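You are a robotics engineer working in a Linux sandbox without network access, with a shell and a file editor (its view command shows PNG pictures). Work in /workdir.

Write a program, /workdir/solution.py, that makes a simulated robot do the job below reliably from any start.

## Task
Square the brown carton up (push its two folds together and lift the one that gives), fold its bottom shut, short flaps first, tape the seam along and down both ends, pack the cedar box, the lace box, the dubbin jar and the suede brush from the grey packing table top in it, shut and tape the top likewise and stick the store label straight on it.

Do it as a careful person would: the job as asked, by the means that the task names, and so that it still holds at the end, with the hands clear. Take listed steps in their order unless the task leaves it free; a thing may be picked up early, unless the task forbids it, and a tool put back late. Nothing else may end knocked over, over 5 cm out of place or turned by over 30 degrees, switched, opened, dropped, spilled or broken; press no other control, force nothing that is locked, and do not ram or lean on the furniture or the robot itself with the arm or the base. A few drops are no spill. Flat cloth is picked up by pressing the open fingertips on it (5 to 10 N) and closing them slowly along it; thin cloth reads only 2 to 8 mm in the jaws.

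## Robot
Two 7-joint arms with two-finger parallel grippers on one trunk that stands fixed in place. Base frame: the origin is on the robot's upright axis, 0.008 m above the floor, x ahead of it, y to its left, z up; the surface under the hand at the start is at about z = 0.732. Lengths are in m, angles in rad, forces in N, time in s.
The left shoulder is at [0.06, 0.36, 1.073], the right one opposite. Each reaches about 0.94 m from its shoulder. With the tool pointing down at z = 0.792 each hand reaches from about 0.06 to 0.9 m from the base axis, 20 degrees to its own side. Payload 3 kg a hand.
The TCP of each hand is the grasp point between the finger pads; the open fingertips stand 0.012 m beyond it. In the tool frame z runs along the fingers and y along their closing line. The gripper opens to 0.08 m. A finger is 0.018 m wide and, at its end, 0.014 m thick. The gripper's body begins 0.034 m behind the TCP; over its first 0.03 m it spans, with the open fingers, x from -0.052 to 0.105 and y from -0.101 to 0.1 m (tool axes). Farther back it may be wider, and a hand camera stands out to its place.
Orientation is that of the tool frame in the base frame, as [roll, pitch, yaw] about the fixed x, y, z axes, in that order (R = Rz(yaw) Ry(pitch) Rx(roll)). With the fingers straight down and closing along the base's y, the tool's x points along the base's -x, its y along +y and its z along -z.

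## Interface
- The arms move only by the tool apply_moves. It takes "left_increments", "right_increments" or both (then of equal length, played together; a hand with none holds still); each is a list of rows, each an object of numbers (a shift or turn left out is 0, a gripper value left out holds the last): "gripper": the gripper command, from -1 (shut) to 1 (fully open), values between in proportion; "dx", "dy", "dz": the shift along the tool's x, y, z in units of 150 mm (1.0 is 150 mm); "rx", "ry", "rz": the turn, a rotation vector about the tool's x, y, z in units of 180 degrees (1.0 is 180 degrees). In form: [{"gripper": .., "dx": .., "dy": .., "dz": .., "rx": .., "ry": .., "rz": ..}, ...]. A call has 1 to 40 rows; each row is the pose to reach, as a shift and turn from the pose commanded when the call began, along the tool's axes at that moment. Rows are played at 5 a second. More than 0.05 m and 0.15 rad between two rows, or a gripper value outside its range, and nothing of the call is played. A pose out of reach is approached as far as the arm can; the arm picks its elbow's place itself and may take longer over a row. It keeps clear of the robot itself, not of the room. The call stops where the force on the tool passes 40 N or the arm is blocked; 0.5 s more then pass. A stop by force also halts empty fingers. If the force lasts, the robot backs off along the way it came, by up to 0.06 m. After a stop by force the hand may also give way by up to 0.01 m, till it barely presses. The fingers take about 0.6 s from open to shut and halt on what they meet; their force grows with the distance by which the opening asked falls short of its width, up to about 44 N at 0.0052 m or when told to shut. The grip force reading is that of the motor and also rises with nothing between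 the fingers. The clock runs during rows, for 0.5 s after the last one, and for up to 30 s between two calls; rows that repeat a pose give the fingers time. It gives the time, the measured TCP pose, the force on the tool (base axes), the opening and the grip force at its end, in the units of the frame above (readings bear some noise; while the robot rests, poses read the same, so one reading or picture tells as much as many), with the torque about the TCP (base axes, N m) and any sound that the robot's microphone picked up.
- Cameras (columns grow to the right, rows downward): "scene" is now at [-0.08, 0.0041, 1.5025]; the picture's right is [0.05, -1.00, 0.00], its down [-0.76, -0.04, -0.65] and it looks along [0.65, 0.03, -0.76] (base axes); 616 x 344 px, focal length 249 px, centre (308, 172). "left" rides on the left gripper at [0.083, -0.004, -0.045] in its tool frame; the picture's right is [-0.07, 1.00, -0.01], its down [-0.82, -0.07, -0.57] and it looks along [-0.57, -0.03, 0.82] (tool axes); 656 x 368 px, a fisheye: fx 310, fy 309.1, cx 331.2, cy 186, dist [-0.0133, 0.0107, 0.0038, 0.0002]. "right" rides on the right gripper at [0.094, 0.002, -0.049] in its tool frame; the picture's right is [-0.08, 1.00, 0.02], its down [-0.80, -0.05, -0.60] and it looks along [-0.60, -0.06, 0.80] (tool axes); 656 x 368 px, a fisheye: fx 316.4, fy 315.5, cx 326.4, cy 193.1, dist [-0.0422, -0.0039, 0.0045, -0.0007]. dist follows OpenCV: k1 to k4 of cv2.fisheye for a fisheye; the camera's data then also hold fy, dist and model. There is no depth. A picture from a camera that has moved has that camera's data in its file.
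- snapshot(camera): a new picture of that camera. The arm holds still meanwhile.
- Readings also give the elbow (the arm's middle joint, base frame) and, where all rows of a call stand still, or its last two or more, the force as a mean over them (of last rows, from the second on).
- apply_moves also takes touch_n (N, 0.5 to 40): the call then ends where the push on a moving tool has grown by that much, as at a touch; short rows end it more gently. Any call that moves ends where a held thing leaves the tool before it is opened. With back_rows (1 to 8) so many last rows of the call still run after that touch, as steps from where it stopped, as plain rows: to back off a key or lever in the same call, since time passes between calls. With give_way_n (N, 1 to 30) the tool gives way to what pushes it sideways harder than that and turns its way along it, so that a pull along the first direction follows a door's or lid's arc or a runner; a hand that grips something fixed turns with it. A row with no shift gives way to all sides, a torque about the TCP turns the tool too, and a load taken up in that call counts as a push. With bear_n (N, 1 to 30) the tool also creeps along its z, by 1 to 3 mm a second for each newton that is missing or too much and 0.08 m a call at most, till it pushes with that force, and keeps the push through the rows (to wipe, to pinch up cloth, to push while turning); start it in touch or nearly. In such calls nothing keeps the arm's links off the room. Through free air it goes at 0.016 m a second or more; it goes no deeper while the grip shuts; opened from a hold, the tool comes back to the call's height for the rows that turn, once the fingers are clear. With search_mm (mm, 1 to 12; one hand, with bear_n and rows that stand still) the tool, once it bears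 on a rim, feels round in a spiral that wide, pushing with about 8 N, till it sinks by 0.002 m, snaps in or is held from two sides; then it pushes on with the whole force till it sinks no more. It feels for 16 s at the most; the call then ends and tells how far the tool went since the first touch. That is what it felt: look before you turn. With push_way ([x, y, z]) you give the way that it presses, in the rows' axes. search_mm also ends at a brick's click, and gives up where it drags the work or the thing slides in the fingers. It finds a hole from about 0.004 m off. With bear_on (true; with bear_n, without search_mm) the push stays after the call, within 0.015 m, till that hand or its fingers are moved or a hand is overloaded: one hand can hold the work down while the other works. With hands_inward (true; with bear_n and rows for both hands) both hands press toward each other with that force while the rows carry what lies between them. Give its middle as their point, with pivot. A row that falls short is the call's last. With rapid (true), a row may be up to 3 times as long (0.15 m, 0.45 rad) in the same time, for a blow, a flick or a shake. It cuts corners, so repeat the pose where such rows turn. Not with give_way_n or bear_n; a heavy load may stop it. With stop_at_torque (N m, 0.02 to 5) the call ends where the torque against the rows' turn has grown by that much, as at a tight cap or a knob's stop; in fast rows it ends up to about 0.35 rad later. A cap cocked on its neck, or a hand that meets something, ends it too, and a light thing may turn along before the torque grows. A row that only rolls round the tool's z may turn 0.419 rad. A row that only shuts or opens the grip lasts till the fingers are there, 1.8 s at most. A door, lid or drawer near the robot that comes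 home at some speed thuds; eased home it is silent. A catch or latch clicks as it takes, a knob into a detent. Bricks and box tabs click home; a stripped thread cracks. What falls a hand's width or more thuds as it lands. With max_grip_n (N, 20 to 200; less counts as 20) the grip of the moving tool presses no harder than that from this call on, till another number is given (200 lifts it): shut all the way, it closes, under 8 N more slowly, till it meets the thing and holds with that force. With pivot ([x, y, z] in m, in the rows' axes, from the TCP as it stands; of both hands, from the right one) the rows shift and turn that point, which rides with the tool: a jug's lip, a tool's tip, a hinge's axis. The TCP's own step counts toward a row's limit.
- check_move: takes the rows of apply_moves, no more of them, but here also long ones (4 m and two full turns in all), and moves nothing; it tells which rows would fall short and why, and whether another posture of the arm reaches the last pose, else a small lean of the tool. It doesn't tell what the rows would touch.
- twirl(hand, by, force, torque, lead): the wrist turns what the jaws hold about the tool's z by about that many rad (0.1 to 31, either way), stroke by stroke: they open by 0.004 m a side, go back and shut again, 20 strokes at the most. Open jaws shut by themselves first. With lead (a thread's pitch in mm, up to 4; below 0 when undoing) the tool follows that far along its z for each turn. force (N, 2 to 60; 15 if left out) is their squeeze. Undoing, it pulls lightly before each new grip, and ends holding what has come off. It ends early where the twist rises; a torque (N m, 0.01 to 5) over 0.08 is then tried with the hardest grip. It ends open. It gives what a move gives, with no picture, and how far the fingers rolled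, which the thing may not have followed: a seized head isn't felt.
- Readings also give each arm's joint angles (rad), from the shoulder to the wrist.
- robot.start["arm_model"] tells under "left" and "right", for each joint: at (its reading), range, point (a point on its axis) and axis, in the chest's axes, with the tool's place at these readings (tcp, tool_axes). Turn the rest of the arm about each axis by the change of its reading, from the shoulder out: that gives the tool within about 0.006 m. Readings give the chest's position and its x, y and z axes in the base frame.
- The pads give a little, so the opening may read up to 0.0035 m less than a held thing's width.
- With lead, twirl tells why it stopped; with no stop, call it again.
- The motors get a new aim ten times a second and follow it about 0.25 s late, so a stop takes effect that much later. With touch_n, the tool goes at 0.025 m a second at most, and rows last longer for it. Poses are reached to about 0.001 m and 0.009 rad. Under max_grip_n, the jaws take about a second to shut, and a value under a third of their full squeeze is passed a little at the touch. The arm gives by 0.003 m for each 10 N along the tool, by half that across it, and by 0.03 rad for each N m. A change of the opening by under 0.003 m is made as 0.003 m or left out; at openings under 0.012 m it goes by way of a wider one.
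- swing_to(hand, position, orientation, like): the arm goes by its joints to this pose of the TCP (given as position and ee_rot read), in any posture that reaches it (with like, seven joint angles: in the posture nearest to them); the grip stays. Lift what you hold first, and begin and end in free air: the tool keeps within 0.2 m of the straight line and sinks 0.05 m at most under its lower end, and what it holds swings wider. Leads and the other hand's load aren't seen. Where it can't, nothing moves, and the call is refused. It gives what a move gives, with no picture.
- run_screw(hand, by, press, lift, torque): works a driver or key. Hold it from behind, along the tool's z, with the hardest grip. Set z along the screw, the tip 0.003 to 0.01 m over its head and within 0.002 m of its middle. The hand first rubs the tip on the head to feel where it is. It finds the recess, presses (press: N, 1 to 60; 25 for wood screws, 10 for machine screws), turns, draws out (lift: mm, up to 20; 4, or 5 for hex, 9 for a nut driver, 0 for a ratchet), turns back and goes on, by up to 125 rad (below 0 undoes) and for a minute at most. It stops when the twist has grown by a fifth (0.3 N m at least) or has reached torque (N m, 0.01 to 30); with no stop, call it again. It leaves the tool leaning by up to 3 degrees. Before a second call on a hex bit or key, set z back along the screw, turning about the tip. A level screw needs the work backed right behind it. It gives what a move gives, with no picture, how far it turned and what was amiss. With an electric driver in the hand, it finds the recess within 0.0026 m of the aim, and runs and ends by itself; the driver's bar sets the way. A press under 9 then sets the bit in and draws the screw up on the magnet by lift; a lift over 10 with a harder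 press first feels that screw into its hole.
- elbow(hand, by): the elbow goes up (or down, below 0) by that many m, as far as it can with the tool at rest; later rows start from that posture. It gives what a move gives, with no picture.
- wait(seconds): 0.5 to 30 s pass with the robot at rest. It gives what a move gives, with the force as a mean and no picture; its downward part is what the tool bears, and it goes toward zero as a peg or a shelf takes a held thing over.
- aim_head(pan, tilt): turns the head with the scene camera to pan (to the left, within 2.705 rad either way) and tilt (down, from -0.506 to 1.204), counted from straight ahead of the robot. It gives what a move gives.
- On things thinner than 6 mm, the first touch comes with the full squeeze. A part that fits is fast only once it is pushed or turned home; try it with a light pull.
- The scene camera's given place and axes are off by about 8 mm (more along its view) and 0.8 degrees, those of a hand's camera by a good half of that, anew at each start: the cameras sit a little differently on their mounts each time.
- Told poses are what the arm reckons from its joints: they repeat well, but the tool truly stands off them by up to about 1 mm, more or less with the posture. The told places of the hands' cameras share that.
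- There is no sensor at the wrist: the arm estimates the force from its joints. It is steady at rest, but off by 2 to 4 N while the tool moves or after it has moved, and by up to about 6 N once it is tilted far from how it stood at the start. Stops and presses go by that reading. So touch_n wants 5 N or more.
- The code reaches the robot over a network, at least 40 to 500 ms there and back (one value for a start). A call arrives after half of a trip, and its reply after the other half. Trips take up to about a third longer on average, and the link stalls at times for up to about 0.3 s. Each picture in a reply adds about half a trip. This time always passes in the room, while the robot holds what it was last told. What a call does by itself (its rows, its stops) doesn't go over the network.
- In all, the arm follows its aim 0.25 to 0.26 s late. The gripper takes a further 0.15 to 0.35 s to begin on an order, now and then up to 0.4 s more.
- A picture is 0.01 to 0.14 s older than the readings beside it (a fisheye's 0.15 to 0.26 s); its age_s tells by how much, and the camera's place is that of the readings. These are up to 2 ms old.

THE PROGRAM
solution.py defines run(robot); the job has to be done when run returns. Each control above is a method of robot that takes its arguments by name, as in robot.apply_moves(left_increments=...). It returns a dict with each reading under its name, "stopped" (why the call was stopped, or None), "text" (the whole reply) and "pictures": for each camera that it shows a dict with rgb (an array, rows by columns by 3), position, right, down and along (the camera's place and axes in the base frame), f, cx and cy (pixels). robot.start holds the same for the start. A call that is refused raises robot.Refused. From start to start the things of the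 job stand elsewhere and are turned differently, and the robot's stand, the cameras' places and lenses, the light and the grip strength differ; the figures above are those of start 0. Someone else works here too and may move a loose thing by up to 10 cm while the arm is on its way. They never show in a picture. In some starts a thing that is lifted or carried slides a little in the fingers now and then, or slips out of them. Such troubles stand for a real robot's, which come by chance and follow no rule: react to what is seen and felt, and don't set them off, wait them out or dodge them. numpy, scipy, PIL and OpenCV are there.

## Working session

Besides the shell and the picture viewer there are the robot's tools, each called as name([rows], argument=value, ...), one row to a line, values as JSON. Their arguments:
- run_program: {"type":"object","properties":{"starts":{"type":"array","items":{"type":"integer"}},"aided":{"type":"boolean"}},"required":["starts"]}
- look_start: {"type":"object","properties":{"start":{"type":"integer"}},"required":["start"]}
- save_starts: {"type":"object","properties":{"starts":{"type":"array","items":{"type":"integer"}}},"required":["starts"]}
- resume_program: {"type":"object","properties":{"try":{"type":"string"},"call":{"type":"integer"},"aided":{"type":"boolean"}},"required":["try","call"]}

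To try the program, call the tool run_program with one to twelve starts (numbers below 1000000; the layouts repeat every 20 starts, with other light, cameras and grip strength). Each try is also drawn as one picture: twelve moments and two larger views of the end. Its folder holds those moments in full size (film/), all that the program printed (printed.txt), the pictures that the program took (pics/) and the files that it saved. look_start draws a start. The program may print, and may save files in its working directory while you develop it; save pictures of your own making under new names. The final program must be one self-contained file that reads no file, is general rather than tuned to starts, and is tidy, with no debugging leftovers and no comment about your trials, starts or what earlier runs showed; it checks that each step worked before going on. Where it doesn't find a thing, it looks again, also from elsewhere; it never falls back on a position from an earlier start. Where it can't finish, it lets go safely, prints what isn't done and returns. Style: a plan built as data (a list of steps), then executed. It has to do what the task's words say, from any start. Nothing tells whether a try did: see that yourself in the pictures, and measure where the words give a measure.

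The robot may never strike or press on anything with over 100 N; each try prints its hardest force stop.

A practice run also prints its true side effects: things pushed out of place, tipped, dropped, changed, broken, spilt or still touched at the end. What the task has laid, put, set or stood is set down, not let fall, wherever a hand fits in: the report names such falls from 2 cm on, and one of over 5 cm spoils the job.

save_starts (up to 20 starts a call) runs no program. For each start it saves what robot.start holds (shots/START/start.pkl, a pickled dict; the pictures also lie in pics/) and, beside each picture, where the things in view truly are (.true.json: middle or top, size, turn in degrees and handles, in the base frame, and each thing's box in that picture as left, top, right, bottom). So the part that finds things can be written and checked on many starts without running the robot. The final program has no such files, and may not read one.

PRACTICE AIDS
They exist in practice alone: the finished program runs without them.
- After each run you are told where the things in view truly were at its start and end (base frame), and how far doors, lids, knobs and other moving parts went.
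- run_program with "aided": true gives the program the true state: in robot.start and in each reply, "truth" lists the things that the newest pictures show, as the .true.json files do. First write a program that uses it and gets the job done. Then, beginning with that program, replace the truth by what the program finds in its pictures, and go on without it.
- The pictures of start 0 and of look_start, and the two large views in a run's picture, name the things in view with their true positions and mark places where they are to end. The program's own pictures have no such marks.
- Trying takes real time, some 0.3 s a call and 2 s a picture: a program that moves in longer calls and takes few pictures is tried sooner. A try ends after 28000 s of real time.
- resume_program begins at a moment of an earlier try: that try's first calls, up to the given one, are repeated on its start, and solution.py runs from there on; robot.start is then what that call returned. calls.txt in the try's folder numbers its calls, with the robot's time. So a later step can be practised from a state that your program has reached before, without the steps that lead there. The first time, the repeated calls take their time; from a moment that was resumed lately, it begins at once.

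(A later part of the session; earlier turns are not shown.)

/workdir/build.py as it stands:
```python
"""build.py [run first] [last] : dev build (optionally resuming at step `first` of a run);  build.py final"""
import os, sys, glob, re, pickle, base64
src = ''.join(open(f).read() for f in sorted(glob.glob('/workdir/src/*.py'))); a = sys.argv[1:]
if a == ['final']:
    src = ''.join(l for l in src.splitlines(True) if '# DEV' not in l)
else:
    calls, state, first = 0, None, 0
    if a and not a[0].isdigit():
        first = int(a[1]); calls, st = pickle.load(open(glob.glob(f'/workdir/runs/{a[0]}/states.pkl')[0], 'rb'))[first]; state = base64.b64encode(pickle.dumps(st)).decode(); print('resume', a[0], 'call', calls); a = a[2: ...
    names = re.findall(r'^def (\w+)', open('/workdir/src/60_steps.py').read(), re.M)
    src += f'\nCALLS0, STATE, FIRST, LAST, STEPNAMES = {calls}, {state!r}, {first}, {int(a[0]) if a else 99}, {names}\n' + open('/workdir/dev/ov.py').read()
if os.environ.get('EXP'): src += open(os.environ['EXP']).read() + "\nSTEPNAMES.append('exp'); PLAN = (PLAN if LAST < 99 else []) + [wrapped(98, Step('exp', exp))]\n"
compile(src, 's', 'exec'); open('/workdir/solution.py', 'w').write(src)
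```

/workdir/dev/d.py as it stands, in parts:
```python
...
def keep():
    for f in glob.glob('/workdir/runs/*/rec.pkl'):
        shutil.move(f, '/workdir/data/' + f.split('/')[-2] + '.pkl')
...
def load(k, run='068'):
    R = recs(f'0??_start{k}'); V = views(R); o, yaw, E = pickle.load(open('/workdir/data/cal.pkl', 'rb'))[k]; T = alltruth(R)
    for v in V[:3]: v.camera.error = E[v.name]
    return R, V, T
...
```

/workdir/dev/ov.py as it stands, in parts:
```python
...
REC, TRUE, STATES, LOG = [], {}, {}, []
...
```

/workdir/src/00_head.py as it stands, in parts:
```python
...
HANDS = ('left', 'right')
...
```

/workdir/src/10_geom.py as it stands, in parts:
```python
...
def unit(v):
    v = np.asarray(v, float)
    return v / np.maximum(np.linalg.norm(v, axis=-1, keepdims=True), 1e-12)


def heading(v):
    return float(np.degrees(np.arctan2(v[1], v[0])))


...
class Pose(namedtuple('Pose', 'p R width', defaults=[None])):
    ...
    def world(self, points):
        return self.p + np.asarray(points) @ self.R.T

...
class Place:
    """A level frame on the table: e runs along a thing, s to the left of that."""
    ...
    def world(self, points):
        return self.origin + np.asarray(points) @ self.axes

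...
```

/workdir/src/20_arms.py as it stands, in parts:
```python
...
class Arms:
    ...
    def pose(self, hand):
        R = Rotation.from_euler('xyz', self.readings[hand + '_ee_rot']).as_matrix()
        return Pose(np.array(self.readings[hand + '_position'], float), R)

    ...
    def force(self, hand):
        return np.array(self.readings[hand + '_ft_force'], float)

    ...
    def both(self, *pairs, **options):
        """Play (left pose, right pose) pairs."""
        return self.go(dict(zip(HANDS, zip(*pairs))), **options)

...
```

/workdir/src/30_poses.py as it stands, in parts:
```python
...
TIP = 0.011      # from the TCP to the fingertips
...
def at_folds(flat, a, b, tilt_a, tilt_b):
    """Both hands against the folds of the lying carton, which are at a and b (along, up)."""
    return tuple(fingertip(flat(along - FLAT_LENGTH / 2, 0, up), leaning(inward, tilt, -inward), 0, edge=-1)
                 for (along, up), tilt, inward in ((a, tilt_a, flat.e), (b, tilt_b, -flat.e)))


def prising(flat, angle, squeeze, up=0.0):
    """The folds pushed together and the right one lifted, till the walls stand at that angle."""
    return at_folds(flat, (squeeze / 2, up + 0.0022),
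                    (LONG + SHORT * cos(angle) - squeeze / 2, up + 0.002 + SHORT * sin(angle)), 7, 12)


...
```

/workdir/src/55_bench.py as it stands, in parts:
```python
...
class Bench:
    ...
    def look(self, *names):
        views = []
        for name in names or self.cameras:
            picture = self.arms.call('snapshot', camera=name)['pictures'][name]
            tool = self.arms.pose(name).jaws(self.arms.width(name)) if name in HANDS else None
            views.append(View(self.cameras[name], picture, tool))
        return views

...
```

```bash
cd /workdir && python3 -c "
exec(open('dev/d.py').read()); keep()"; ls runs/075_start110; for k in 110 112 114 115 118 119; do echo "=== $k"; grep -B2 '^FAIL' runs/075_start$k/log.txt | cut -c1-330 | head -12; done
```

```text
calls.txt
film
film.png
log.txt
pics
printed.txt
solution.py
states.pkl
=== 110
STEP 10 bend the long top flaps out @192
  #193 t412 L1501 l* [0.571 0.143 1.008] F[-1  2  0] w0.0 r* [0.567 0.013 1.004] F[ 0 -1 -1] w0.0  left hand out of reach, approached as far as the arm can: row 5 (row 5: the arm would meet the other arm; short by 0.014 m and 0.0 rad)
FAIL Blocked('out of reach') [1719, 1501, 340, 331]
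--
  #266 t549 L1235 l* [0.507 0.44  0.777] F[-2  2  1] w51.8 r [ 0.568 -0.156  1.071] F[1 0 0] w80.1 
  #267 t550 L1511 l* [0.507 0.44  0.898] F[-2  1 -1] w42.0 r [ 0.569 -0.155  1.071] F[ 0 -1  0] w80.1 stopped in row 4 (left hand): the held thing left the tool; the commanded pose is now the measured one
FAIL Slipped('the left hand is empty') [1719, 1511, 1091, 323, 363]
--
  #305 t618 L1398 l* [0.574 0.112 0.974] F[-1  1 -2] w80.1 r [0.601 0.03  0.896] F[ 2 -1  6] w79.8 
  #306 t620 L1399 l [0.574 0.112 0.974] F[-1  1 -2] w80.1 r* [0.601 0.037 0.886] F[ 0 -1  8] w79.8  right hand out of reach, approached as far as the arm can: row 3 (row 3: the arm would meet the other arm; short by 0.003 m and 0.035 rad)
FAIL Blocked('out of reach') [1719, 1399, 336, 331]
--
=== 112
CARTON seen [0.604 0.088] [ 3.9 92.9 90.1 90.  90.1 90. ] agr 0.79 | true [0.603 0.089 0.794] front [0.612, 0.012, 0.794] yaw -176.0 tilt 90 btf=90 bw=92 ftf=90 ltf=90 lw=88 rtf=90 rw=88
  #342 t708 L1528 l [0.604 0.318 1.071] F[0 0 0] w80.0 r* [ 0.837 -0.384  1.072] F[ 1 -1  0] w80.0  right hand out of reach, approached as far as the arm can: row 11 (row 11: the arm is stretched; short by 0.008 m and 0.035 rad)
FAIL Blocked('out of reach') [1719, 1558, 1528, 1123, 336, 331]
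--
CARTON seen [0.605 0.089] [ 3.9 92.8 90.1 90.  90.1 90. ] agr 0.77 | true [0.603 0.089 0.794] front [0.612, 0.012, 0.794] yaw -176.0 tilt 90 btf=90 bw=92 fbf=90 ftf=90 ltf=90 lw=88 rtf=90 rw=88
  #352 t721 L1528 l [0.604 0.318 1.071] F[0 0 1] w80.0 r* [ 0.837 -0.385  1.072] F[1 0 0] w80.0  right hand out of reach, approached as far as the arm can: row 11 (row 11: the arm is stretched; short by 0.008 m and 0.017 rad)
FAIL Blocked('out of reach') [1719, 1558, 1528, 1123, 336, 331]
--
CARTON seen [0.604 0.088] [ 3.9 92.9 90.1 90.  90.  90. ] agr 0.79 | true [0.603 0.089 0.794] front [0.612, 0.012, 0.794] yaw -176.0 tilt 90 btf=90 bw=92 fbf=90 ftf=90 ltf=90 lw=88 rtf=90 rw=88
  #362 t733 L1528 l [0.605 0.318 1.071] F[ 2 -1  0] w80.0 r* [ 0.837 -0.385  1.07 ] F[1 0 0] w80.0  right hand out of reach, approached as far as the arm can: row 11 (row 11: the arm is stretched; short by 0.006 m and 0.017 rad)
FAIL Blocked('out of reach') [1719, 1558, 1528, 1123, 336, 331]
=== 114
  #112 t216 L1398 l* [0.552 0.121 1.045] F[ 0 -1 -2] w79.8 r [0.582 0.045 0.971] F[1 0 3] w80.1 
  #113 t219 L1399 l [0.551 0.12  1.045] F[ 1 -1 -1] w79.8 r* [0.583 0.054 0.953] F[2 1 7] w79.8 J3:0.12  right hand out of reach, approached as far as the arm can: row 5 (row 5: the arm would meet the other arm; short by 0.005 m and 0.052 rad)
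FAIL Blocked('out of reach') [1719, 1399, 336, 331]
--
  #123 t234 L1398 l* [0.552 0.121 1.045] F[ 0 -1 -1] w79.8 r [0.582 0.044 0.969] F[-1 -1 -1] w79.8 
  #124 t236 L1399 l [0.551 0.12  1.044] F[-1 -1 -1] w79.8 r* [0.582 0.054 0.951] F[0 1 4] w80.1 J3:0.11  right hand out of reach, approached as far as the arm can: row 5 (row 5: the arm would meet the other arm; short by 0.004 m and 0.052 rad)
FAIL Blocked('out of reach') [1719, 1399, 336, 331]
--
  #134 t251 L1398 l* [0.552 0.12  1.045] F[ 0 -2 -1] w79.8 r [0.582 0.044 0.969] F[-1  0  0] w80.1 
  #135 t253 L1399 l [0.551 0.12  1.044] F[ 0 -2  0] w79.8 r* [0.582 0.054 0.951] F[-1  0  5] w80.1 J3:0.12  right hand out of reach, approached as far as the arm can: row 5 (row 5: the arm would meet the other arm; short by 0.005 m and 0.052 rad)
FAIL Blocked('out of reach') [1719, 1399, 336, 331]
=== 115
CARTON seen [0.581 0.043] [-58.2  54.2] agr 0.91 | true [0.582 0.043 0.805] front [0.559, 0.08, 0.742] yaw -58.0 tilt 0 bw=126 lw=54 rw=54
  #78 t155 L1335 l [0.582 0.273 1.07 ] F[0 0 2] w79.4 r* [ 0.455 -0.034  0.987] F[-2  2  0] w39.5 J5:0.01  right hand out of reach, approached as far as the arm can: row 15 (row 15: joint 5 at its end (1 is at the shoulder); short by 0.025 m and 0.122 rad)
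FAIL Blocked('out of reach') [1719, 1335, 336, 331]
--
CARTON seen [0.581 0.043] [-58.2  54. ] agr 0.90 | true [0.582 0.043 0.805] front [0.559, 0.08, 0.742] yaw -58.0 tilt 0 bw=126 lw=54 rw=54
  #89 t170 L1335 l [0.581 0.272 1.07 ] F[-1 -1  0] w79.4 r* [ 0.455 -0.034  0.989] F[-2  2  0] w39.5 J5:0.00  right hand out of reach, approached as far as the arm can: row 15 (row 15: joint 5 at its end (1 is at the shoulder); short by 0.027 m and 0.122 rad)
FAIL Blocked('out of reach') [1719, 1335, 336, 331]
--
CARTON seen [0.581 0.043] [-58.2  54.2] agr 0.91 | true [0.582 0.043 0.805] front [0.559, 0.08, 0.742] yaw -58.0 tilt 0 bw=126 lw=54 rw=54
  #100 t184 L1335 l [0.581 0.272 1.069] F[-1  0  0] w79.4 r* [ 0.455 -0.035  0.988] F[-2  2 -1] w39.5 J5:-0.01  right hand out of reach, approached as far as the arm can: row 15 (row 15: joint 5 at its end (1 is at the shoulder); short by 0.026 m and 0.122 rad)
FAIL Blocked('out of reach') [1719, 1335, 336, 331]
=== 118
  #47 t84 L1283 l* [0.633 0.521 1.062] F[0 0 1] w79.8 r* [0.631 0.061 1.062] F[-2 -1  0] w80.1 
  #51 t86 L1294 l* [0.583 0.395 0.901] F[0 1 1] w0.0 r* [0.674 0.17  0.924] F[-2  1  0] w0.0  right hand out of reach, approached as far as the arm can: row 6 (row 6: the arm is stretched; short by 0.03 m and 0.07 rad)
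FAIL Blocked('out of reach') [1719, 1294, 340, 331]
--
  #59 t95 L1283 l* [0.632 0.521 1.061] F[1 0 3] w79.4 r* [0.632 0.061 1.062] F[-1  1  0] w79.8 
  #63 t98 L1294 l* [0.582 0.394 0.902] F[-1  2  2] w0.0 r* [0.674 0.169 0.924] F[-1  0 -1] w0.0  right hand out of reach, approached as far as the arm can: row 6 (row 6: the arm is stretched; short by 0.03 m and 0.07 rad)
FAIL Blocked('out of reach') [1719, 1294, 340, 331]
--
  #71 t106 L1283 l* [0.632 0.521 1.064] F[ 0 -1  1] w79.8 r* [0.632 0.061 1.062] F[0 0 0] w79.8 
  #75 t108 L1294 l* [0.582 0.393 0.902] F[-1  1  3] w0.0 r* [0.674 0.17  0.923] F[0 1 0] w0.0  right hand out of reach, approached as far as the arm can: row 6 (row 6: the arm is stretched; short by 0.028 m and 0.07 rad)
FAIL Blocked('out of reach') [1719, 1294, 340, 331]
=== 119
  #99 t180 L1338 l [0.476 0.246 1.061] F[0 1 0] w80.0 r* [0.368 0.018 0.843] F[1 0 3] w3.5 J2:0.09 
  #100 t181 L1340 l [0.476 0.246 1.061] F[-1  0  1] w80.0 r* [0.374 0.02  0.868] F[ 1 -2  2] w3.1 J2:0.10  right hand out of reach, approached as far as the arm can: row 3 (row 3: the arm would meet the robot's body; short by 0.013 m and 0.052 rad)
FAIL Blocked('out of reach') [1719, 1340, 336, 331]
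--
  #288 t524 L1232 l* [0.522 0.069 1.022] F[1 1 1] w53.8 r [ 0.522 -0.17   1.062] F[-1  0  0] w80.0 
  #289 t528 L1232 l* [ 0.538 -0.052  1.022] F[-1 -1  2] w80.0 r [ 0.521 -0.17   1.062] F[ 0 -2  1] w80.0  left hand out of reach, approached as far as the arm can: row 5 (row 5: the arm would meet the other arm; short by 0.009 m and 0.035 rad)
FAIL Blocked('out of reach') [1719, 1510, 1247, 1232, 1123, 336, 331]
--
STEP 14 pack the dubbin jar @294
  #295 t533 L1232 l* [ 0.539 -0.062  1.041] F[0 0 0] w80.0 r [ 0.521 -0.176  1.101] F[ 1 -1  0] w80.0  left hand out of reach, approached as far as the arm can: row 1 (row 1: the arm would meet the other arm; short by 0.019 m and 0.087 rad)
FAIL Blocked('out of reach') [1719, 1510, 1247, 1232, 1123, 336, 331]
--
```

```bash
cd /workdir && for k in 110 111 112 113 114 115 116 117 119; do echo "=== $k"; grep -A11 -m1 '^STEP 3' runs/075_start$k/log.txt | cut -c1-200 | sed -n 4,9p; done; echo; grep -A11 -m1 '^STEP 3' runs/070_start104/log.txt | cut -c1-200 | sed -n 4,9p; cat dev/sq.py
```

```text
=== 110
  #59 t118 L1305 l* [0.535 0.265 0.758] F[-2  3  0] w0.0 r* [ 0.617 -0.132  0.762] F[0 0 2] w0.0 
  #60 t121 L1306 l* [0.538 0.257 0.754] F[-3 13  3] w0.0 r* [ 0.616 -0.125  0.757] F[  2 -13   1] w0.0 
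  #61 t124 L1307 l* [0.538 0.257 0.754] F[-7 24  4] w0.0 r* [ 0.616 -0.123  0.779] F[  4 -20   1] w0.0 
  #62 t133 L1308 l* [0.547 0.206 0.902] F[-2  5 -2] w0.0 r* [ 0.591 -0.008  0.907] F[ 1 -2  0] w0.0 
  #63 t135 L1308 l* [0.547 0.207 0.914] F[-2  5 -2] w0.0 r* [ 0.591 -0.008  0.919] F[ 1 -1  0] w0.0 
  #64 t138 L1312 l* [0.515 0.166 0.936] F[-2  3 -2] w0.0 r* [ 0.643 -0.056  0.94 ] F[-1  1  0] w0.0 
=== 111
  #58 t94 L1305 l* [0.502 0.313 0.761] F[-1 -1  1] w0.0 r* [ 0.635 -0.074  0.765] F[2 0 1] w0.0 
  #59 t97 L1306 l* [0.505 0.303 0.758] F[-3 10  7] w0.0 r* [ 0.633 -0.065  0.761] F[ 5 -9  1] w0.0 
  #60 t99 L1307 l* [0.505 0.303 0.758] F[-6 20  8] w0.0 r* [ 0.631 -0.064  0.782] F[  7 -19   0] w0.0 
  #61 t108 L1308 l* [0.521 0.255 0.905] F[ 0  2 -2] w0.0 r* [0.592 0.047 0.91 ] F[ 3 -2 -1] w0.0 
  #62 t110 L1308 l* [0.521 0.255 0.917] F[ 0  1 -1] w0.0 r* [0.593 0.046 0.923] F[1 0 0] w0.0 
  #63 t113 L1312 l* [0.515 0.185 0.939] F[ 0  0 -1] w0.0 r* [ 0.643 -0.036  0.943] F[1 0 0] w0.0 
=== 112
  #47 t88 L1305 l* [0.626 0.265 0.759] F[ 1 -1  1] w0.0 r* [ 0.623 -0.141  0.763] F[-1 -1  0] w0.0 
  #48 t91 L1306 l* [0.627 0.257 0.755] F[ 0 13  2] w0.0 r* [ 0.624 -0.134  0.758] F[  1 -12   0] w0.0 
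  #49 t93 L1307 l* [0.627 0.257 0.755] F[ 0 20  3] w0.0 r* [ 0.625 -0.131  0.779] F[  0 -21   2] w0.0 
  #50 t102 L1308 l* [0.625 0.205 0.903] F[ 1  1 -1] w0.0 r* [ 0.624 -0.013  0.909] F[ 1 -1  0] w0.0 
  #51 t104 L1308 l* [0.625 0.206 0.914] F[-1  1 -1] w0.0 r* [ 0.624 -0.014  0.92 ] F[ 0 -1  0] w0.0 
  #52 t109 L1312 l* [0.538 0.181 0.937] F[ 1 -1  0] w0.0 r* [ 0.682 -0.032  0.94 ] F[-1 -1  0] w0.0 
=== 113
  #60 t103 L1305 l* [0.425 0.325 0.761] F[0 1 2] w0.0 r* [ 0.431 -0.084  0.764] F[ 0 -1  1] w0.0 
  #61 t106 L1306 l* [0.426 0.315 0.757] F[-1 14  3] w0.0 r* [ 0.432 -0.075  0.759] F[  0 -13   0] w0.0 
  #62 t108 L1307 l* [0.426 0.315 0.757] F[-1 28  2] w0.0 r* [ 0.432 -0.074  0.78 ] F[  0 -27   2] w0.0 
  #63 t112 L1308 l* [0.425 0.323 0.757] F[-1 -1  2] w0.0 r* [ 0.434 -0.053  0.848] F[-1 -1  0] w0.0 stopped in row 12 (right hand): the force on the tool passed its limit at 42 N (the readings are fro
FAIL Blocked('stopped in row 12 (right hand): the force on the tool passed its limit at 42 N (the readings are from after the stop); the commanded pose is now the measured one') [1719, 1308, 340, 331]
  #67 t114 L0 l* [0.425 0.328 0.796] F[-2  0  0] w0.0 r [ 0.434 -0.054  0.848] F[0 0 0] w0.0 
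=== 114
  #58 t108 L1305 l* [0.517 0.279 0.753] F[ 0 -1  1] w0.0 r* [ 0.589 -0.122  0.757] F[-1  2 -2] w0.0 
  #59 t111 L1306 l* [0.519 0.27  0.75 ] F[-3 13  7] w0.0 r* [ 0.589 -0.115  0.752] F[  1 -11  -2] w0.0 
  #60 t114 L1307 l* [0.519 0.27  0.75 ] F[-4 22  7] w0.0 r* [ 0.589 -0.112  0.774] F[  4 -19   1] w0.0 
  #61 t122 L1308 l* [0.527 0.22  0.897] F[ 0  1 -1] w0.0 r* [0.567 0.004 0.902] F[ 0 -1 -3] w0.0 
  #62 t125 L1308 l* [0.527 0.219 0.909] F[ 0  1 -2] w0.0 r* [0.567 0.003 0.914] F[ 1  1 -2] w0.0 
  #63 t128 L1312 l* [0.494 0.176 0.931] F[0 1 0] w0.0 r* [ 0.624 -0.045  0.935] F[0 1 0] w0.0 
=== 115
  #60 t113 L1305 l* [0.467 0.241 0.757] F[ 0 -2  2] w0.0 r* [ 0.681 -0.105  0.762] F[2 2 2] w0.0 
  #61 t116 L1306 l* [0.473 0.234 0.754] F[-8 11  9] w0.0 r* [ 0.677 -0.101  0.757] F[  9 -11   2] w0.0 
  #62 t118 L1307 l* [0.473 0.233 0.754] F[-13  23  11] w0.0 r* [ 0.676 -0.098  0.78 ] F[ 13 -17   2] w0.0 
  #63 t127 L1308 l* [0.498 0.19  0.901] F[-1  0  1] w0.0 r* [0.614 0.003 0.905] F[ 4  0 -1] w0.0 
  #64 t129 L1308 l* [0.499 0.191 0.913] F[-3  3  1] w0.0 r* [0.614 0.004 0.917] F[3 0 1] w0.0 
  #65 t132 L1312 l* [0.515 0.145 0.935] F[-1  2  2] w0.0 r* [ 0.644 -0.077  0.938] F[3 1 2] w0.0 
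=== 116
  #46 t91 L1305 l* [0.566 0.25  0.765] F[ 2 -1  1] w0.0 r* [ 0.5   -0.153  0.77 ] F[0 0 1] w0.0 
  #47 t94 L1306 l* [0.565 0.241 0.761] F[ 1 13  3] w0.0 r* [ 0.502 -0.144  0.764] F[ -1 -13  -1] w0.0 
  #48 t97 L1307 l* [0.565 0.241 0.761] F[ 3 23  2] w0.0 r* [ 0.503 -0.143  0.784] F[ -4 -22   0] w0.0 
  #49 t101 L1308 l* [0.567 0.253 0.762] F[2 1 0] w0.0 r* [ 0.51  -0.116  0.866] F[-2 -5  1] w9.1 stopped in row 15 (right hand): the force on the tool passed its limit at 42 N (the readings are from a
FAIL Blocked('stopped in row 15 (right hand): the force on the tool passed its limit at 42 N (the readings are from after the stop); the commanded pose is now the measured one') [1719, 1308, 340, 331]
  #53 t105 L0 l* [0.567 0.256 0.801] F[ 0 -1 -1] w0.0 r [ 0.511 -0.115  0.866] F[-1 -1  1] w0.0 
=== 117
  #58 t105 L1305 l* [0.457 0.34  0.756] F[ 0 -1  1] w0.0 r* [ 0.474 -0.068  0.76 ] F[ 0 -2  3] w0.0 
  #59 t108 L1306 l* [0.458 0.331 0.753] F[-2 12  6] w0.0 r* [ 0.475 -0.059  0.754] F[  1 -13   3] w0.0 
  #60 t110 L1307 l* [0.458 0.331 0.753] F[-2 25  5] w0.0 r* [ 0.476 -0.058  0.775] F[  2 -24   4] w0.0 
  #61 t114 L1308 l* [0.457 0.341 0.753] F[-1  4 -1] w0.0 r* [ 0.477 -0.034  0.851] F[ 0 -4  3] w5.8 stopped in row 13 (right hand): the force on the tool passed its limit at 43 N (the readings are fro
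FAIL Blocked('stopped in row 13 (right hand): the force on the tool passed its limit at 43 N (the readings are from after the stop); the commanded pose is now the measured one') [1719, 1308, 340, 331]
  #65 t116 L0 l* [0.456 0.346 0.791] F[-1  9 -3] w0.0 r [ 0.478 -0.037  0.851] F[  0 -10   4] w0.0 
=== 119
  #71 t125 L1305 l* [0.517 0.236 0.749] F[ 0 -1  1] w0.0 r* [ 0.442 -0.165  0.753] F[ 0 -1  1] w0.0 
  #72 t128 L1306 l* [0.516 0.228 0.746] F[ 2 13  1] w0.0 r* [ 0.444 -0.156  0.748] F[ -2 -16   0] w0.0 
  #73 t130 L1307 l* [0.516 0.228 0.746] F[ 2 23  3] w0.0 r* [ 0.445 -0.154  0.769] F[ -6 -24   3] w0.0 
  #74 t139 L1308 l* [0.506 0.176 0.894] F[-1  1  1] w0.0 r* [ 0.465 -0.04   0.897] F[ 0 -3  0] w0.0 
  #75 t142 L1308 l* [0.506 0.176 0.905] F[-1 -1  0] w0.0 r* [ 0.465 -0.039  0.909] F[ 1 -2 -3] w0.0 
  #76 t147 L1312 l* [0.464 0.155 0.927] F[-1  0  1] w0.0 r* [ 0.593 -0.067  0.931] F[-2  0 -2] w0.0 

  #46 t79 L1282 l* [0.504 0.24  0.762] F[ 0 -1  2] w0.0 r* [ 0.63  -0.146  0.765] F[-2  0  0] w0.0 
  #47 t82 L1283 l* [0.507 0.232 0.757] F[-4 14  5] w0.0 r* [ 0.629 -0.14   0.761] F[  2 -13   0] w0.0 
  #48 t84 L1284 l* [0.507 0.232 0.757] F[-8 23  6] w0.0 r* [ 0.629 -0.137  0.784] F[  5 -20   1] w0.0 
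  #49 t93 L1285 l* [0.523 0.183 0.905] F[ 0  2 -2] w0.0 r* [ 0.591 -0.025  0.91 ] F[-2 -2 -1] w0.0 
  #50 t95 L1285 l* [0.523 0.183 0.917] F[ 2 -1 -2] w0.0 r* [ 0.592 -0.025  0.922] F[-1 -1 -1] w0.0 
  #51 t98 L1289 l* [0.5   0.148 0.939] F[1 0 0] w0.0 r* [ 0.616 -0.08   0.943] F[-2 -1  0] w0.0 
def open_tube(b, A, u, zt, top=130):
    A = np.array([A[0], A[1], zt]); B = A + 0.37 * u
    def RLf(tl): return frame(u * np.sin(np.radians(tl)) - Z * np.cos(np.radians(tl)), x=-u)
    def RRf(tl): return frame(-u * np.sin(np.radians(tl)) - Z * np.cos(np.radians(tl)), x=u)
    def poses(th, sq, up=0.0, ta=7, tb=12):
        t = np.radians(th); Ra, Rb = RLf(ta), RRf(tb)
        pa = A + (up + 0.018 * np.sin(np.radians(ta)) - 0.0005) * Z + sq / 2 * u
        pb = A + u * (0.22 + 0.15 * np.cos(t) - sq / 2) + Z * (0.0015 + 0.15 * np.sin(t) + up)
        return (pa + Ra @ [0.009, 0, -0.0115], Ra, 0), (pb + Rb @ [0.009, 0, -0.0115], Rb, 0)
    def run(w, **k):
        b.go(left=[x[0] for x in w], right=[x[1] for x in w], **k)
    run([poses(2, -0.03, 0.1), poses(2, -0.02, 0.03)]); run([poses(2, -0.015, 0.005)], step=0.008)
    run([poses(2, -0.012), poses(2, 0.012)], step=0.002, hold=1)
    run([poses(5, 0.016), poses(10, 0.02)], step=0.004, hold=2); print(b.last['left_ft_force'], ang(b))
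    run([poses(20, 0.012), poses(30, 0.008), poses(45, 0.005)], step=0.008, hold=1); print(b.last['left_ft_force'], ang(b))
    A0 = A + 0.0035 * Z
    def st(th, phi, tl, tr, sq, lift=0.0):
        d = np.sqrt(0.22 ** 2 + 0.15 ** 2 + 2 * 0.22 * 0.15 * np.cos(np.radians(th))) - sq
        a = np.degrees(np.arctan2(0.15 * np.sin(np.radians(th)), 0.22 + 0.15 * np.cos(np.radians(th))))
        e = u * np.cos(np.radians(phi)) + Z * np.sin(np.radians(phi)); t = np.radians(max(a - phi, 0))
        pa = A0 + Z * (0.22 * np.sin(t) + lift) + u * (0.22 - 0.22 * np.cos(t)); pb = pa + d * e
        Ra, Rb = RLf(tl), RRf(tr)
        return (pa + Ra @ [0.009, 0, -0.010], Ra, 0), (pb + Rb @ [0.009, 0, -0.0095], Rb, 0)
    def mv(*aa, **k):
        run([st(*a) for a in aa], step=0.008, **k)
        print(aa[-1], b.last['left_ft_force'], b.last['right_ft_force'], ang(b))
    mv((55, 12, 12, 12, 0.003, 0.004), (70, 5, 20, 12, 0.002, 0.006), (90, 0, 25, 12, 0.001, 0.008))
    mv((105, 0, 30, 12, 0, 0.008), (120, 0, 35, 12, 0, 0.008), (top, 0, 42, 12, 0, 0.008))
    return mv
def set_down(b, mv, u):
    mv((120, 0, 35, 10, 0, 0.008), (105, 0, 30, 10, 0, 0.006), (90, 10, 25, 10, 0, 0.004), (82, 20, 22, 10, 0, 0.003), (78, 30, 20, 10, 0, 0.003))
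    mv((62, 25, 15, 10, -0.004, 0.003))
    l, r = b.cmd['left'], b.cmd['right']
    b.go(left=[(l[0] - 0.02 * u + 0.01 * Z, l[1]), (l[0] - 0.04 * u + 0.2 * Z, l[1])], right=[(r[0] + 0.03 * u, r[1]), (r[0] + 0.04 * u + 0.1 * Z, r[1])])
```

```bash
cd /workdir && cat > /tmp/q.py <<'E'
exec(open('dev/d.py').read())
for k in range(110,120):
    R=pickle.load(open(f'data/075_start{k}.pkl','rb')); T={}
    for r in R[:7]: T.update(r['truth'])
    S=pickle.load(open(f'runs/075_start{k}/states.pkl','rb')); st=S[2][1][1]
    h=st['things'][1]['table'][1][2]; zt=T['red tape gun']['foot_top_z'][0]
    print(k, round(h,4), zt, T['brown carton']['centre'], T['brown carton']['foot_top_z'], 'work', np.round(st['work'][1],3), 'sq', np.round(st['squaring'][1],3), 'flat', np.round(st['things'][1]['flat carton'][1],3))
print(T['brown carton']); print(T['brown carton left wall'])
E
python3 /tmp/q.py; cat runs/015_start10/printed.txt | head -30; cat runs/016_start10/printed.txt | head -40; cat runs/017_start14/printed.txt | head -5
```

```text
110 0.741 0.741 [0.682, -0.004, 0.743] [0.741, 0.744] work [0.57  0.07  0.741 0.   ] sq [  0.57    0.07    0.741 -80.   ] flat [  0.694  -0.078   0.741 -79.691]
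111 0.7444 0.744 [0.45, 0.145, 0.746] [0.744, 0.748] work [0.57  0.09  0.744 0.   ] sq [  0.57    0.12    0.744 -70.   ] flat [  0.439   0.07    0.744 -97.913]
112 0.7417 0.742 [0.72, 0.135, 0.744] [0.742, 0.745] work [0.6   0.09  0.742 4.   ] sq [  0.622   0.061   0.742 -90.   ] flat [  0.714   0.06    0.742 -94.68 ]
113 0.7438 0.745 [0.45, 0.117, 0.746] [0.745, 0.748] work [0.51  0.1   0.744 4.   ] sq [  0.428   0.124   0.744 -90.   ] flat [  0.475   0.048   0.744 -69.251]
114 0.7367 0.737 [0.674, 0.003, 0.739] [0.737, 0.74] work [0.55  0.08  0.737 0.   ] sq [  0.55    0.08    0.737 -80.   ] flat [  0.692  -0.069   0.737 -75.967]
115 0.7403 0.741 [0.592, 0.039, 0.742] [0.741, 0.744] work [0.57 0.05 0.74 0.  ] sq [  0.57   0.07   0.74 -60.  ] flat [  0.638  -0.019   0.74  -52.158]
116 0.7482 0.748 [0.573, 0.106, 0.75] [0.748, 0.752] work [0.55  0.08  0.748 0.   ] sq [   0.53     0.05     0.748 -100.   ] flat [  0.585   0.032   0.748 -80.877]
117 0.7394 0.74 [0.483, 0.14, 0.742] [0.74, 0.743] work [0.48  0.11  0.739 0.   ] sq [  0.46    0.14    0.739 -90.   ] flat [  0.519   0.075   0.739 -59.321]
118 0.7322 0.732 [0.603, 0.359, 0.734] [0.732, 0.735] work [ 0.51   0.29   0.732 -3.   ] sq [   0.532    0.329    0.732 -110.   ] flat [  0.632   0.291   0.732 -67.182]
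119 0.7318 0.731 [0.515, -0.057, 0.733] [0.731, 0.735] work [0.52  0.06  0.732 0.   ] sq [   0.48     0.04     0.732 -100.   ] flat [   0.47    -0.115    0.732 -128.34 ]
{'name': 'brown carton', 'centre': [0.515, -0.057, 0.733], 'size': [0.22, 0.101, 0.004], 'yaw': -128.0, 'tilt': 0, 'foot_top_z': [0.731, 0.735]}
{'name': 'brown carton left wall', 'centre': [0.537, -0.029, 0.739], 'moves': 'turns', 'axis': [-0.78, 0.62, 0.0], 'pivot': [0.49, -0.088, 0.74], 'now': 2.0, 'shut_open': [90.0, 0.0]}
(9, -8, 0.005) 0.015 [-4.5, 16.6, 4.8] [1.6, -16.2, 0.4] 0.01319999999999999 lw=9 | [0.684, -0.005, 0.743] yaw -80 tilt 0
(9, 8, 0.0) 0.011 [-1.8, 11.0, 3.4] [1.6, -10.1, -0.9] 0.0131 lw=6 | [0.683, -0.005, 0.745] yaw -80 tilt 1
(9, 8, 0.002) 0.008 [-0.3, 9.0, 3.3] [2.0, -8.2, -1.2] 0.01319999999999999 lw=3 | [0.683, -0.005, 0.746] yaw -80 tilt 2
  !! right stopped  err [ 0.0018 -0.0132 -0.    ] 0.014 
(12, -8, 0.005) 0.024 [-4.2, 24.5, 4.6] [3.5, -22.0, 1.1] 0.013499999999999956 lw=9 | [0.686, -0.005, 0.743] yaw -80 tilt 0
  !! right stopped  err [-0.0024  0.0127  0.0002] 0.015 
  !! right stopped  err [ 0.0026 -0.0117  0.0014] 0.013 
(9, 8, -0.001) 0.024 [-9.6, 26.5, 7.7] [4.3, -22.0, 1.0] 0.013900000000000023 lw=2 | [0.684, 0.003, 0.75] yaw -80 tilt 4
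  !! right stopped  err [-0.0017  0.0119 -0.0005] 0.006 
[-0.3, 0.1, 2.2] lw=2 | [0.684, -0.015, 0.743] yaw -80 tilt 0
[-0.8, -2.8, 3.0] lw=2 | [0.684, -0.015, 0.743] yaw -80 tilt 0
(90, 0, 25, 12, 0.001, 0.008) [0.4, 0.8, -0.9] [0.5, 0.2, -0.6] lw=2 | [0.684, -0.015, 0.743] yaw -80 tilt 0
(130, 0, 42, 12, 0, 0.008) [0.3, -0.1, -0.6] [-0.2, -1.3, 1.6] lw=2 | [0.684, -0.015, 0.743] yaw -80 tilt 0
(78, 30, 20, 10, 0, 0.003) [1.2, -0.1, -0.3] [-1.0, 0.0, -0.3] lw=2 | [0.684, -0.015, 0.743] yaw -80 tilt 0
(62, 25, 15, 10, -0.004, 0.003) [-0.1, 0.6, -1.0] [0.2, -0.5, -0.6] lw=2 | [0.684, -0.015, 0.743] yaw -80 tilt 0
bbf=0 bw=178 fbf=-0 lbf=0 lw=2 | carton [0.684, -0.015, 0.743] yaw -80.0 tilt 0 size [0.22, 0.101, 0.004]
[-8.1, 18.1, 6.6] lw=10 | [0.675, 0.002, 0.739] yaw -76 tilt 0
[-2.0, 4.8, 3.6] lw=45 | [0.674, 0.002, 0.739] yaw -76 tilt 0
(90, 0, 25, 12, 0.001, 0.008) [-0.4, -0.6, -0.8] [0.0, -0.4, 0.4] lw=92 | [0.678, -0.015, 0.806] yaw -76 tilt 35
(130, 0, 42, 12, 0, 0.008) [-2.2, -0.3, -0.3] [0.4, -1.7, -0.3] lw=132 | [0.681, -0.025, 0.821] yaw -76 tilt 44
(78, 30, 20, 10, 0, 0.003) [-4.2, 3.8, 8.2] [-0.4, -4.4, 6.7] lw=75 | [0.675, 0.0, 0.742] yaw -76 tilt 2
```

```bash
cd /workdir
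cat > dev/x3.py <<'E'

def tflat(bench):
    bench.look('scene'); T = TRUE
    l, k = np.array(T['brown carton left wall']['centre']), np.array(T['brown carton back wall']['centre']); u = unit((k - l) * [1, 1, 0]); c = l + 0.11 * u; c[2] = bench.work.origin[2]
    return Place(c, heading(u))
def exp(bench):
    arms = bench.arms; flat = tflat(bench)
    arms.both(prising(flat, 2, -0.03, 0.12), prising(flat, 2, -0.02, 0.03))
    for ta, ha, tb, hb in ((7, 2.2, 12, 7.2), (7, 2.2, 12, 13), (7, 2.2, 12, 11.5), (7, 2.2, 12, 10), (7, 2.2, 12, 8.6), (7, 2.2, 12, 7.2), (12, 3.7, 12, 7.2), (12, 5, 12, 7.2), (12, 3.7, 12, 10), (12, 5, 12, 10), (12, 6.3, 12, 10), (12, 7.6, 12, 10), (16, 5, 12, 10), (12, 4, 5, 10), (12, 4, 5, 14)):
        def P(rise, sq, up=0):
            return at_folds(flat, (sq / 2, up + ha / 1000), (np.sqrt(0.37 ** 2 - (rise + .005) ** 2) - sq / 2, up + hb / 1000 + rise), ta, tb)
        arms.both(P(0, -0.02, 0.02)); arms.both(P(0, -0.016, 0.004), step=0.005)
        arms.both(P(0, -0.012), P(0, 0.009), step=0.002, hold=1); f0 = arms.force('left'), arms.force('right')
        h = [round((arms.pose(x).world([-0.009, 0, TIP])[2] - flat.origin[2]) * 1000, 1) for x in HANDS]
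        arms.both(P(0.03, 0.009), step=0.004, hold=2); bench.look('scene')
        print((ta, ha, tb, hb), h, 'F0', f0[0].round(), 'F', arms.force('left').round(), arms.force('right').round(), 'lw', TRUE['brown carton left wall']['now'], 'tilt', TRUE['brown carton']['tilt'])
        arms.both(P(0, 0.007), P(0, -0.02), P(0, -0.02, 0.03), step=0.005); flat = tflat(bench)
E
EXP=dev/x3.py python3 build.py 075_start113 3
```

```text
resume 075_start113 call 54
```

resume_program(try="075_start113", call=54, aided=true)

```text
start 113: the program ran to its end; ended at 342 s after 148 calls; force stops 3, the hardest at 57 N; side effects: none; picture: runs/076_start113/film.png
truly, at the start (base frame, m): brown carton middle [0.45, 0.117, 0.746], turned -69.0 degrees; cedar box middle [0.621, 0.551, 0.763], turned -12.0 degrees; brown carton inside top [0.408, 0.101, 0.823], turned -69.0 degrees; lace box middle [0.605, 0.301, 0.758], turned 87.0 degrees; dubbin jar middle [0.514, 0.465, 0.767], turned 62.0 degrees; suede brush middle [0.454, 0.321, 0.761], turned 11.0 degrees; store label middle [0.644, -0.357, 0.82], turned -73.0 degrees; brown carton back bottom flap middle [0.42, -0.055, 0.756], turned to 0.0 degrees (shut 90.0, open 0.0); brown carton back wall middle [0.503, -0.023, 0.756], turned to 178.0 degrees (shut 90.0, open 0.0); brown carton front bottom flap middle [0.367, 0.086, 0.746], turned to 0.0 degrees (shut 90.0, open 0.0); red tape gun middle [0.512, -0.213, 0.774], turned 14.0 degrees; brown carton left bottom flap middle [0.358, 0.12, 0.753], turned to 0.0 degrees (shut 90.0, open 0.0); brown carton back top flap middle [0.586, 0.008, 0.756], turned to 0.0 degrees (shut 90.0, open 0.0); brown carton left wall middle [0.437, 0.15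, 0.753], turned to 2.0 degrees (shut 90.0, open 0.0); brown carton left top flap middle [0.517, 0.18, 0.753], turned to 0.0 degrees (shut 90.0, open 0.0); store box lid middle [0.851, 0.539, 0.871], turned -82.0 degrees
truly, at the end (base frame, m): cedar box middle [0.621, 0.551, 0.763], turned -12.0 degrees; brown carton inside top [0.386, 0.187, 0.823], turned -90.0 degrees; lace box middle [0.599, 0.361, 0.758], turned 97.0 degrees; dubbin jar middle [0.514, 0.465, 0.767], turned 62.0 degrees; suede brush middle [0.4, 0.393, 0.761], turned 8.0 degrees; store label middle [0.644, -0.357, 0.82], turned -73.0 degrees; brown carton left wall middle [0.43, 0.221, 0.753], turned to 2.0 degrees (shut 90.0, open 0.0); brown carton right wall middle [0.429, 0.001, 0.749], turned to 2.0 degrees (shut 90.0, open 0.0); red tape gun middle [0.512, -0.213, 0.774], turned 14.0 degrees; brown carton back wall middle [0.429, 0.036, 0.756], turned to 178.0 degrees (shut 90.0, open 0.0); brown carton left top flap middle [0.515, 0.221, 0.753], turned to 0.0 degrees (shut 90.0, open 0.0); brown carton left bottom flap middle [0.345, 0.222, 0.753], turned to 0.0 degrees (shut 90.0, open 0.0); brown carton right bottom flap middle [0.344, 0.002, 0.749], turned to -0.0 degrees (shut 90.0, open 0.0); brown carton right top flap middle [0.514, 0.001, 0.749], turned to -0.0 degrees (shut 90.0, open 0.0); brown carton back bottom flap middle [0.341, 0.037, 0.756], turned to 0.0 degrees (shut 90.0, open 0.0); brown carton back top flap middle [0.518, 0.036, 0.756], turned to 0.0 degrees (shut 90.0, open 0.0)
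truly, parts that move: brown carton back bottom flap turns from 90 (shut) to 0 (open) degrees: 0 at the start, 0 to 0 on the way, 0 at the end; brown carton back wall turns from 90 (shut) to 0 (open) degrees: 178 at the start, 168.8 to 178 on the way, 178 at the end; brown carton front bottom flap turns from 90 (shut) to 0 (open) degrees: 0 at the start, 0 to 0 on the way, 0 at the end; brown carton left bottom flap turns from 90 (shut) to 0 (open) degrees: 0 at the start, 0 to 0 on the way, 0 at the end; brown carton back top flap turns from 90 (shut) to 0 (open) degrees: 0 at the start, 0 to 0 on the way, 0 at the end; brown carton left wall turns from 90 (shut) to 0 (open) degrees: 2 at the start, 2 to 11.2 on the way, 2 at the end; brown carton left top flap turns from 90 (shut) to 0 (open) degrees: 0 at the start, 0 to 0 on the way, 0 at the end; brown carton front top flap turns from 90 (shut) to 0 (open) degrees: 0 at the start, 0 to 0 on the way, -0 at the end
(7, 2.2, 12, 7.2) [np.float64(4.1), np.float64(6.5)] F0 [ 0. 13.  7.] F [ 1. 13.  6.] [ -0. -15.   1.] lw 2.0 tilt 5
(7, 2.2, 12, 13) [np.float64(3.6), np.float64(13.1)] F0 [-1. 13.  4.] F [0. 1. 3.] [-0. -0.  1.] lw 2.0 tilt 0
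(7, 2.2, 12, 11.5) [np.float64(3.7), np.float64(11.6)] F0 [-1. 13.  4.] F [-1. 13.  4.] [-1. -9. -0.] lw 11.2 tilt 1
(7, 2.2, 12, 10) [np.float64(3.5), np.float64(10.5)] F0 [ 0. 14.  4.] F [-0. 13.  4.] [-0. -9.  1.] lw 10.8 tilt 1
(7, 2.2, 12, 8.6) [np.float64(3.9), np.float64(8.7)] F0 [-1. 13.  4.] F [-1. 13.  5.] [-0. -9.  2.] lw 10.5 tilt 1
(7, 2.2, 12, 7.2) [np.float64(3.6), np.float64(6.9)] F0 [ 0. 13.  4.] F [-1. 15.  4.] [  0. -11.   0.] lw 2.0 tilt 5
(12, 3.7, 12, 7.2) [np.float64(5.4), np.float64(6.8)] F0 [-2. 14.  7.] F [-2. 13.  6.] [ -0. -11.   0.] lw 2.0 tilt 5
(12, 5, 12, 7.2) [np.float64(5.3), np.float64(6.4)] F0 [-1. 13.  1.] F [-1. 12. -0.] [ -1. -13.   0.] lw 2.0 tilt 5
Trying to exp: stopped in row 4 (left hand): the force on the tool passed its limit at 40 N (the readings are from after the stop); the commanded pose is now the measured one
Trying to exp: stopped in row 4 (left hand): the force on the tool passed its limit at 40 N (the readings are from after the stop); the commanded pose is now the measured one
(7, 2.2, 12, 7.2) [np.float64(3.8), np.float64(6.8)] F0 [-2. 10.  7.] F [-2. 10.  8.] [ -1. -11.  -1.] lw 2.0 tilt 5
(7, 2.2, 12, 13) [np.float64(4.0), np.float64(13.4)] F0 [-0. 12.  7.] F [-0.  1.  9.] [-1. -1. -0.] lw 2.0 tilt 0
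(7, 2.2, 12, 11.5) [np.float64(4.0), np.float64(11.1)] F0 [ 1. 12.  7.] F [ 1. 12.  7.] [ -1. -10.   0.] lw 9.3 tilt 2
(7, 2.2, 12, 10) [np.float64(3.8), np.float64(10.2)] F0 [ 0. 11.  8.] F [ 0. 12.  8.] [-0. -9.  1.] lw 7.0 tilt 2
(7, 2.2, 12, 8.6) [np.float64(3.8), np.float64(9.2)] F0 [-0. 12.  7.] F [-0. 11.  8.] [ 0. -8.  0.] lw 9.4 tilt 1
(7, 2.2, 12, 7.2) [np.float64(3.8), np.float64(7.4)] F0 [-1. 11.  6.] F [-1. 12.  6.] [  0. -11.   1.] lw 2.0 tilt 5
(12, 3.7, 12, 7.2) [np.float64(5.6), np.float64(7.3)] F0 [-2. 13. 10.] F [-2. 14.  9.] [  1. -10.   0.] lw 2.0 tilt 5
(12, 5, 12, 7.2) [np.float64(5.1), np.float64(7.3)] F0 [-1. 11.  4.] F [-0. 12.  4.] [ -0. -10.   0.] lw 2.0 tilt 5
Trying to exp: stopped in row 8 (left hand): the force on the tool passed its limit at 57 N (the readings are from after the stop); the commanded pose is now the measured one
Not done: exp
```

```bash
cd /workdir && grep -B3 '^FAIL' runs/076_start113/log.txt | cut -c1-220; grep -B4 -A3 '^FAIL' runs/075_start111/log.txt | cut -c1-220 | head -12; sed -n 1314p runs/075_start111/solution.py; grep -A1 L1314 runs/075_start11[0245]/log.txt | cut -c1-200
```

```text
  #113 t199 L1743 l* [0.427 0.32  0.777] F[0 0 4] w0.0 r* [ 0.436 -0.091  0.783] F[1 1 1] w0.0 
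  #114 t201 L1743 l* [0.428 0.319 0.761] F[-1  0  4] w0.0 r* [ 0.436 -0.088  0.766] F[0 0 1] w0.0 
  #115 t202 L1744 l* [0.428 0.317 0.758] F[0 1 1] w0.0 r* [ 0.436 -0.087  0.764] F[-1  0  1] w0.0 stopped in row 4 (left hand): the force on the tool passed its limit at 40 N (the readings are from after the stop); the c
FAIL Blocked('stopped in row 4 (left hand): the force on the tool passed its limit at 40 N (the readings are from after the stop); the commanded pose is now the measured one') [1719, 1744, 340, 331]
--
  #125 t214 L1743 l* [0.426 0.319 0.777] F[-2 -2  1] w0.0 r* [ 0.435 -0.091  0.779] F[0 0 0] w0.0 
  #126 t216 L1743 l* [0.427 0.317 0.761] F[-3  1  3] w0.0 r* [ 0.435 -0.089  0.763] F[ 0 -1  0] w0.0 
  #127 t217 L1744 l* [0.426 0.316 0.757] F[0 0 2] w0.0 r* [ 0.435 -0.086  0.76 ] F[ 0  0 -1] w0.0 stopped in row 4 (left hand): the force on the tool passed its limit at 40 N (the readings are from after the stop); the c
FAIL Blocked('stopped in row 4 (left hand): the force on the tool passed its limit at 40 N (the readings are from after the stop); the commanded pose is now the measured one') [1719, 1744, 340, 331]
--
  #193 t329 L1743 l* [0.431 0.317 0.776] F[-2  0  4] w0.0 r* [ 0.428 -0.096  0.783] F[0 0 1] w0.0 
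  #194 t331 L1743 l* [0.431 0.315 0.76 ] F[ 0 -1  1] w0.0 r* [ 0.428 -0.094  0.767] F[0 0 1] w0.0 
  #195 t333 L1744 l* [0.43  0.308 0.758] F[0 1 1] w0.0 r* [ 0.428 -0.086  0.763] F[1 0 1] w0.0 stopped in row 8 (left hand): the force on the tool passed its limit at 57 N (the readings are from after the stop); the comm
FAIL Blocked('stopped in row 8 (left hand): the force on the tool passed its limit at 57 N (the readings are from after the stop); the commanded pose is now the measured one') [1719, 1744, 340, 331]
  #61 t108 L1308 l* [0.521 0.255 0.905] F[ 0  2 -2] w0.0 r* [0.592 0.047 0.91 ] F[ 3 -2 -1] w0.0 
  #62 t110 L1308 l* [0.521 0.255 0.917] F[ 0  1 -1] w0.0 r* [0.593 0.046 0.923] F[1 0 0] w0.0 
  #63 t113 L1312 l* [0.515 0.185 0.939] F[ 0  0 -1] w0.0 r* [ 0.643 -0.036  0.943] F[1 0 0] w0.0 
  #64 t119 L1314 l* [0.492 0.227 0.759] F[-1  0  1] w0.0 r* [ 0.65  -0.047  0.896] F[1 1 0] w0.0 stopped in row 28 (left hand): the force on the tool passed its limit at 40 N (the readings are from after the stop); the c
FAIL Blocked('stopped in row 28 (left hand): the force on the tool passed its limit at 40 N (the readings are from after the stop); the commanded pose is now the measured one') [1719, 1314, 340, 331]
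  #68 t121 L0 l* [0.488 0.235 0.797] F[0 0 1] w0.0 r [ 0.65  -0.047  0.896] F[0 1 0] w0.0 
  #69 t122 L0 l [0.488 0.234 0.797] F[0 0 1] w0.0 r* [ 0.652 -0.052  0.936] F[ 2  1 -1] w0.0 
  #70 t124 L0 l* [0.488 0.235 1.034] F[-1 -2  0] w0.0 r [ 0.653 -0.052  0.935] F[2 0 0] w0.0 
--
  #72 t127 L1303 l* [0.568 0.35  1.074] F[ 0 -1  0] w79.7 r* [ 0.567 -0.111  1.074] F[1 0 0] w79.7 
  #76 t130 L1304 l* [0.452 0.304 0.787] F[ 2  0 -1] w0.0 r* [ 0.656 -0.052  0.791] F[0 0 1] w0.0 
  #77 t132 L1305 l* [0.453 0.302 0.761] F[ 0 -1  0] w0.0 r* [ 0.655 -0.049  0.767] F[0 2 5] w0.0 
    arms.both(*[overbending(end, *stage) for stage in EASING], step=0.008)
runs/075_start110/log.txt:  #65 t144 L1314 l* [0.493 0.206 0.759] F[-4  6 12] w0.0 r* [ 0.649 -0.066  0.892] F[0 0 1] w0.0 
runs/075_start110/log.txt-  #66 t146 L1315 l* [0.492 0.206 0.759] F[-1  5  3] w0.0 r* [ 0.664 -0.09   0.908] F[0 0 1] w0.0 
--
runs/075_start112/log.txt:  #53 t116 L1314 l* [0.512 0.219 0.756] F[ 2 -1  0] w0.0 r* [ 0.689 -0.041  0.893] F[0 0 0] w0.0 
runs/075_start112/log.txt-  #54 t117 L1315 l* [0.512 0.219 0.758] F[1 0 0] w0.0 r* [ 0.705 -0.064  0.909] F[0 0 0] w0.0 
--
runs/075_start114/log.txt:  #64 t134 L1314 l* [0.472 0.217 0.755] F[-4  1 16] w0.0 r* [ 0.63  -0.056  0.888] F[-1  2  0] w0.0 
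runs/075_start114/log.txt-  #65 t135 L1315 l* [0.472 0.218 0.755] F[0 1 8] w0.0 r* [ 0.644 -0.081  0.904] F[0 1 0] w0.0 
--
runs/075_start115/log.txt:  #66 t139 L1314 l* [0.492 0.185 0.755] F[-2  0  6] w0.0 r* [ 0.65  -0.087  0.892] F[2 1 1] w0.0 
runs/075_start115/log.txt-  #67 t140 L1315 l* [0.492 0.185 0.756] F[-1 -1  1] w0.0 r* [ 0.664 -0.112  0.907] F[0 2 2] w0.0 
```

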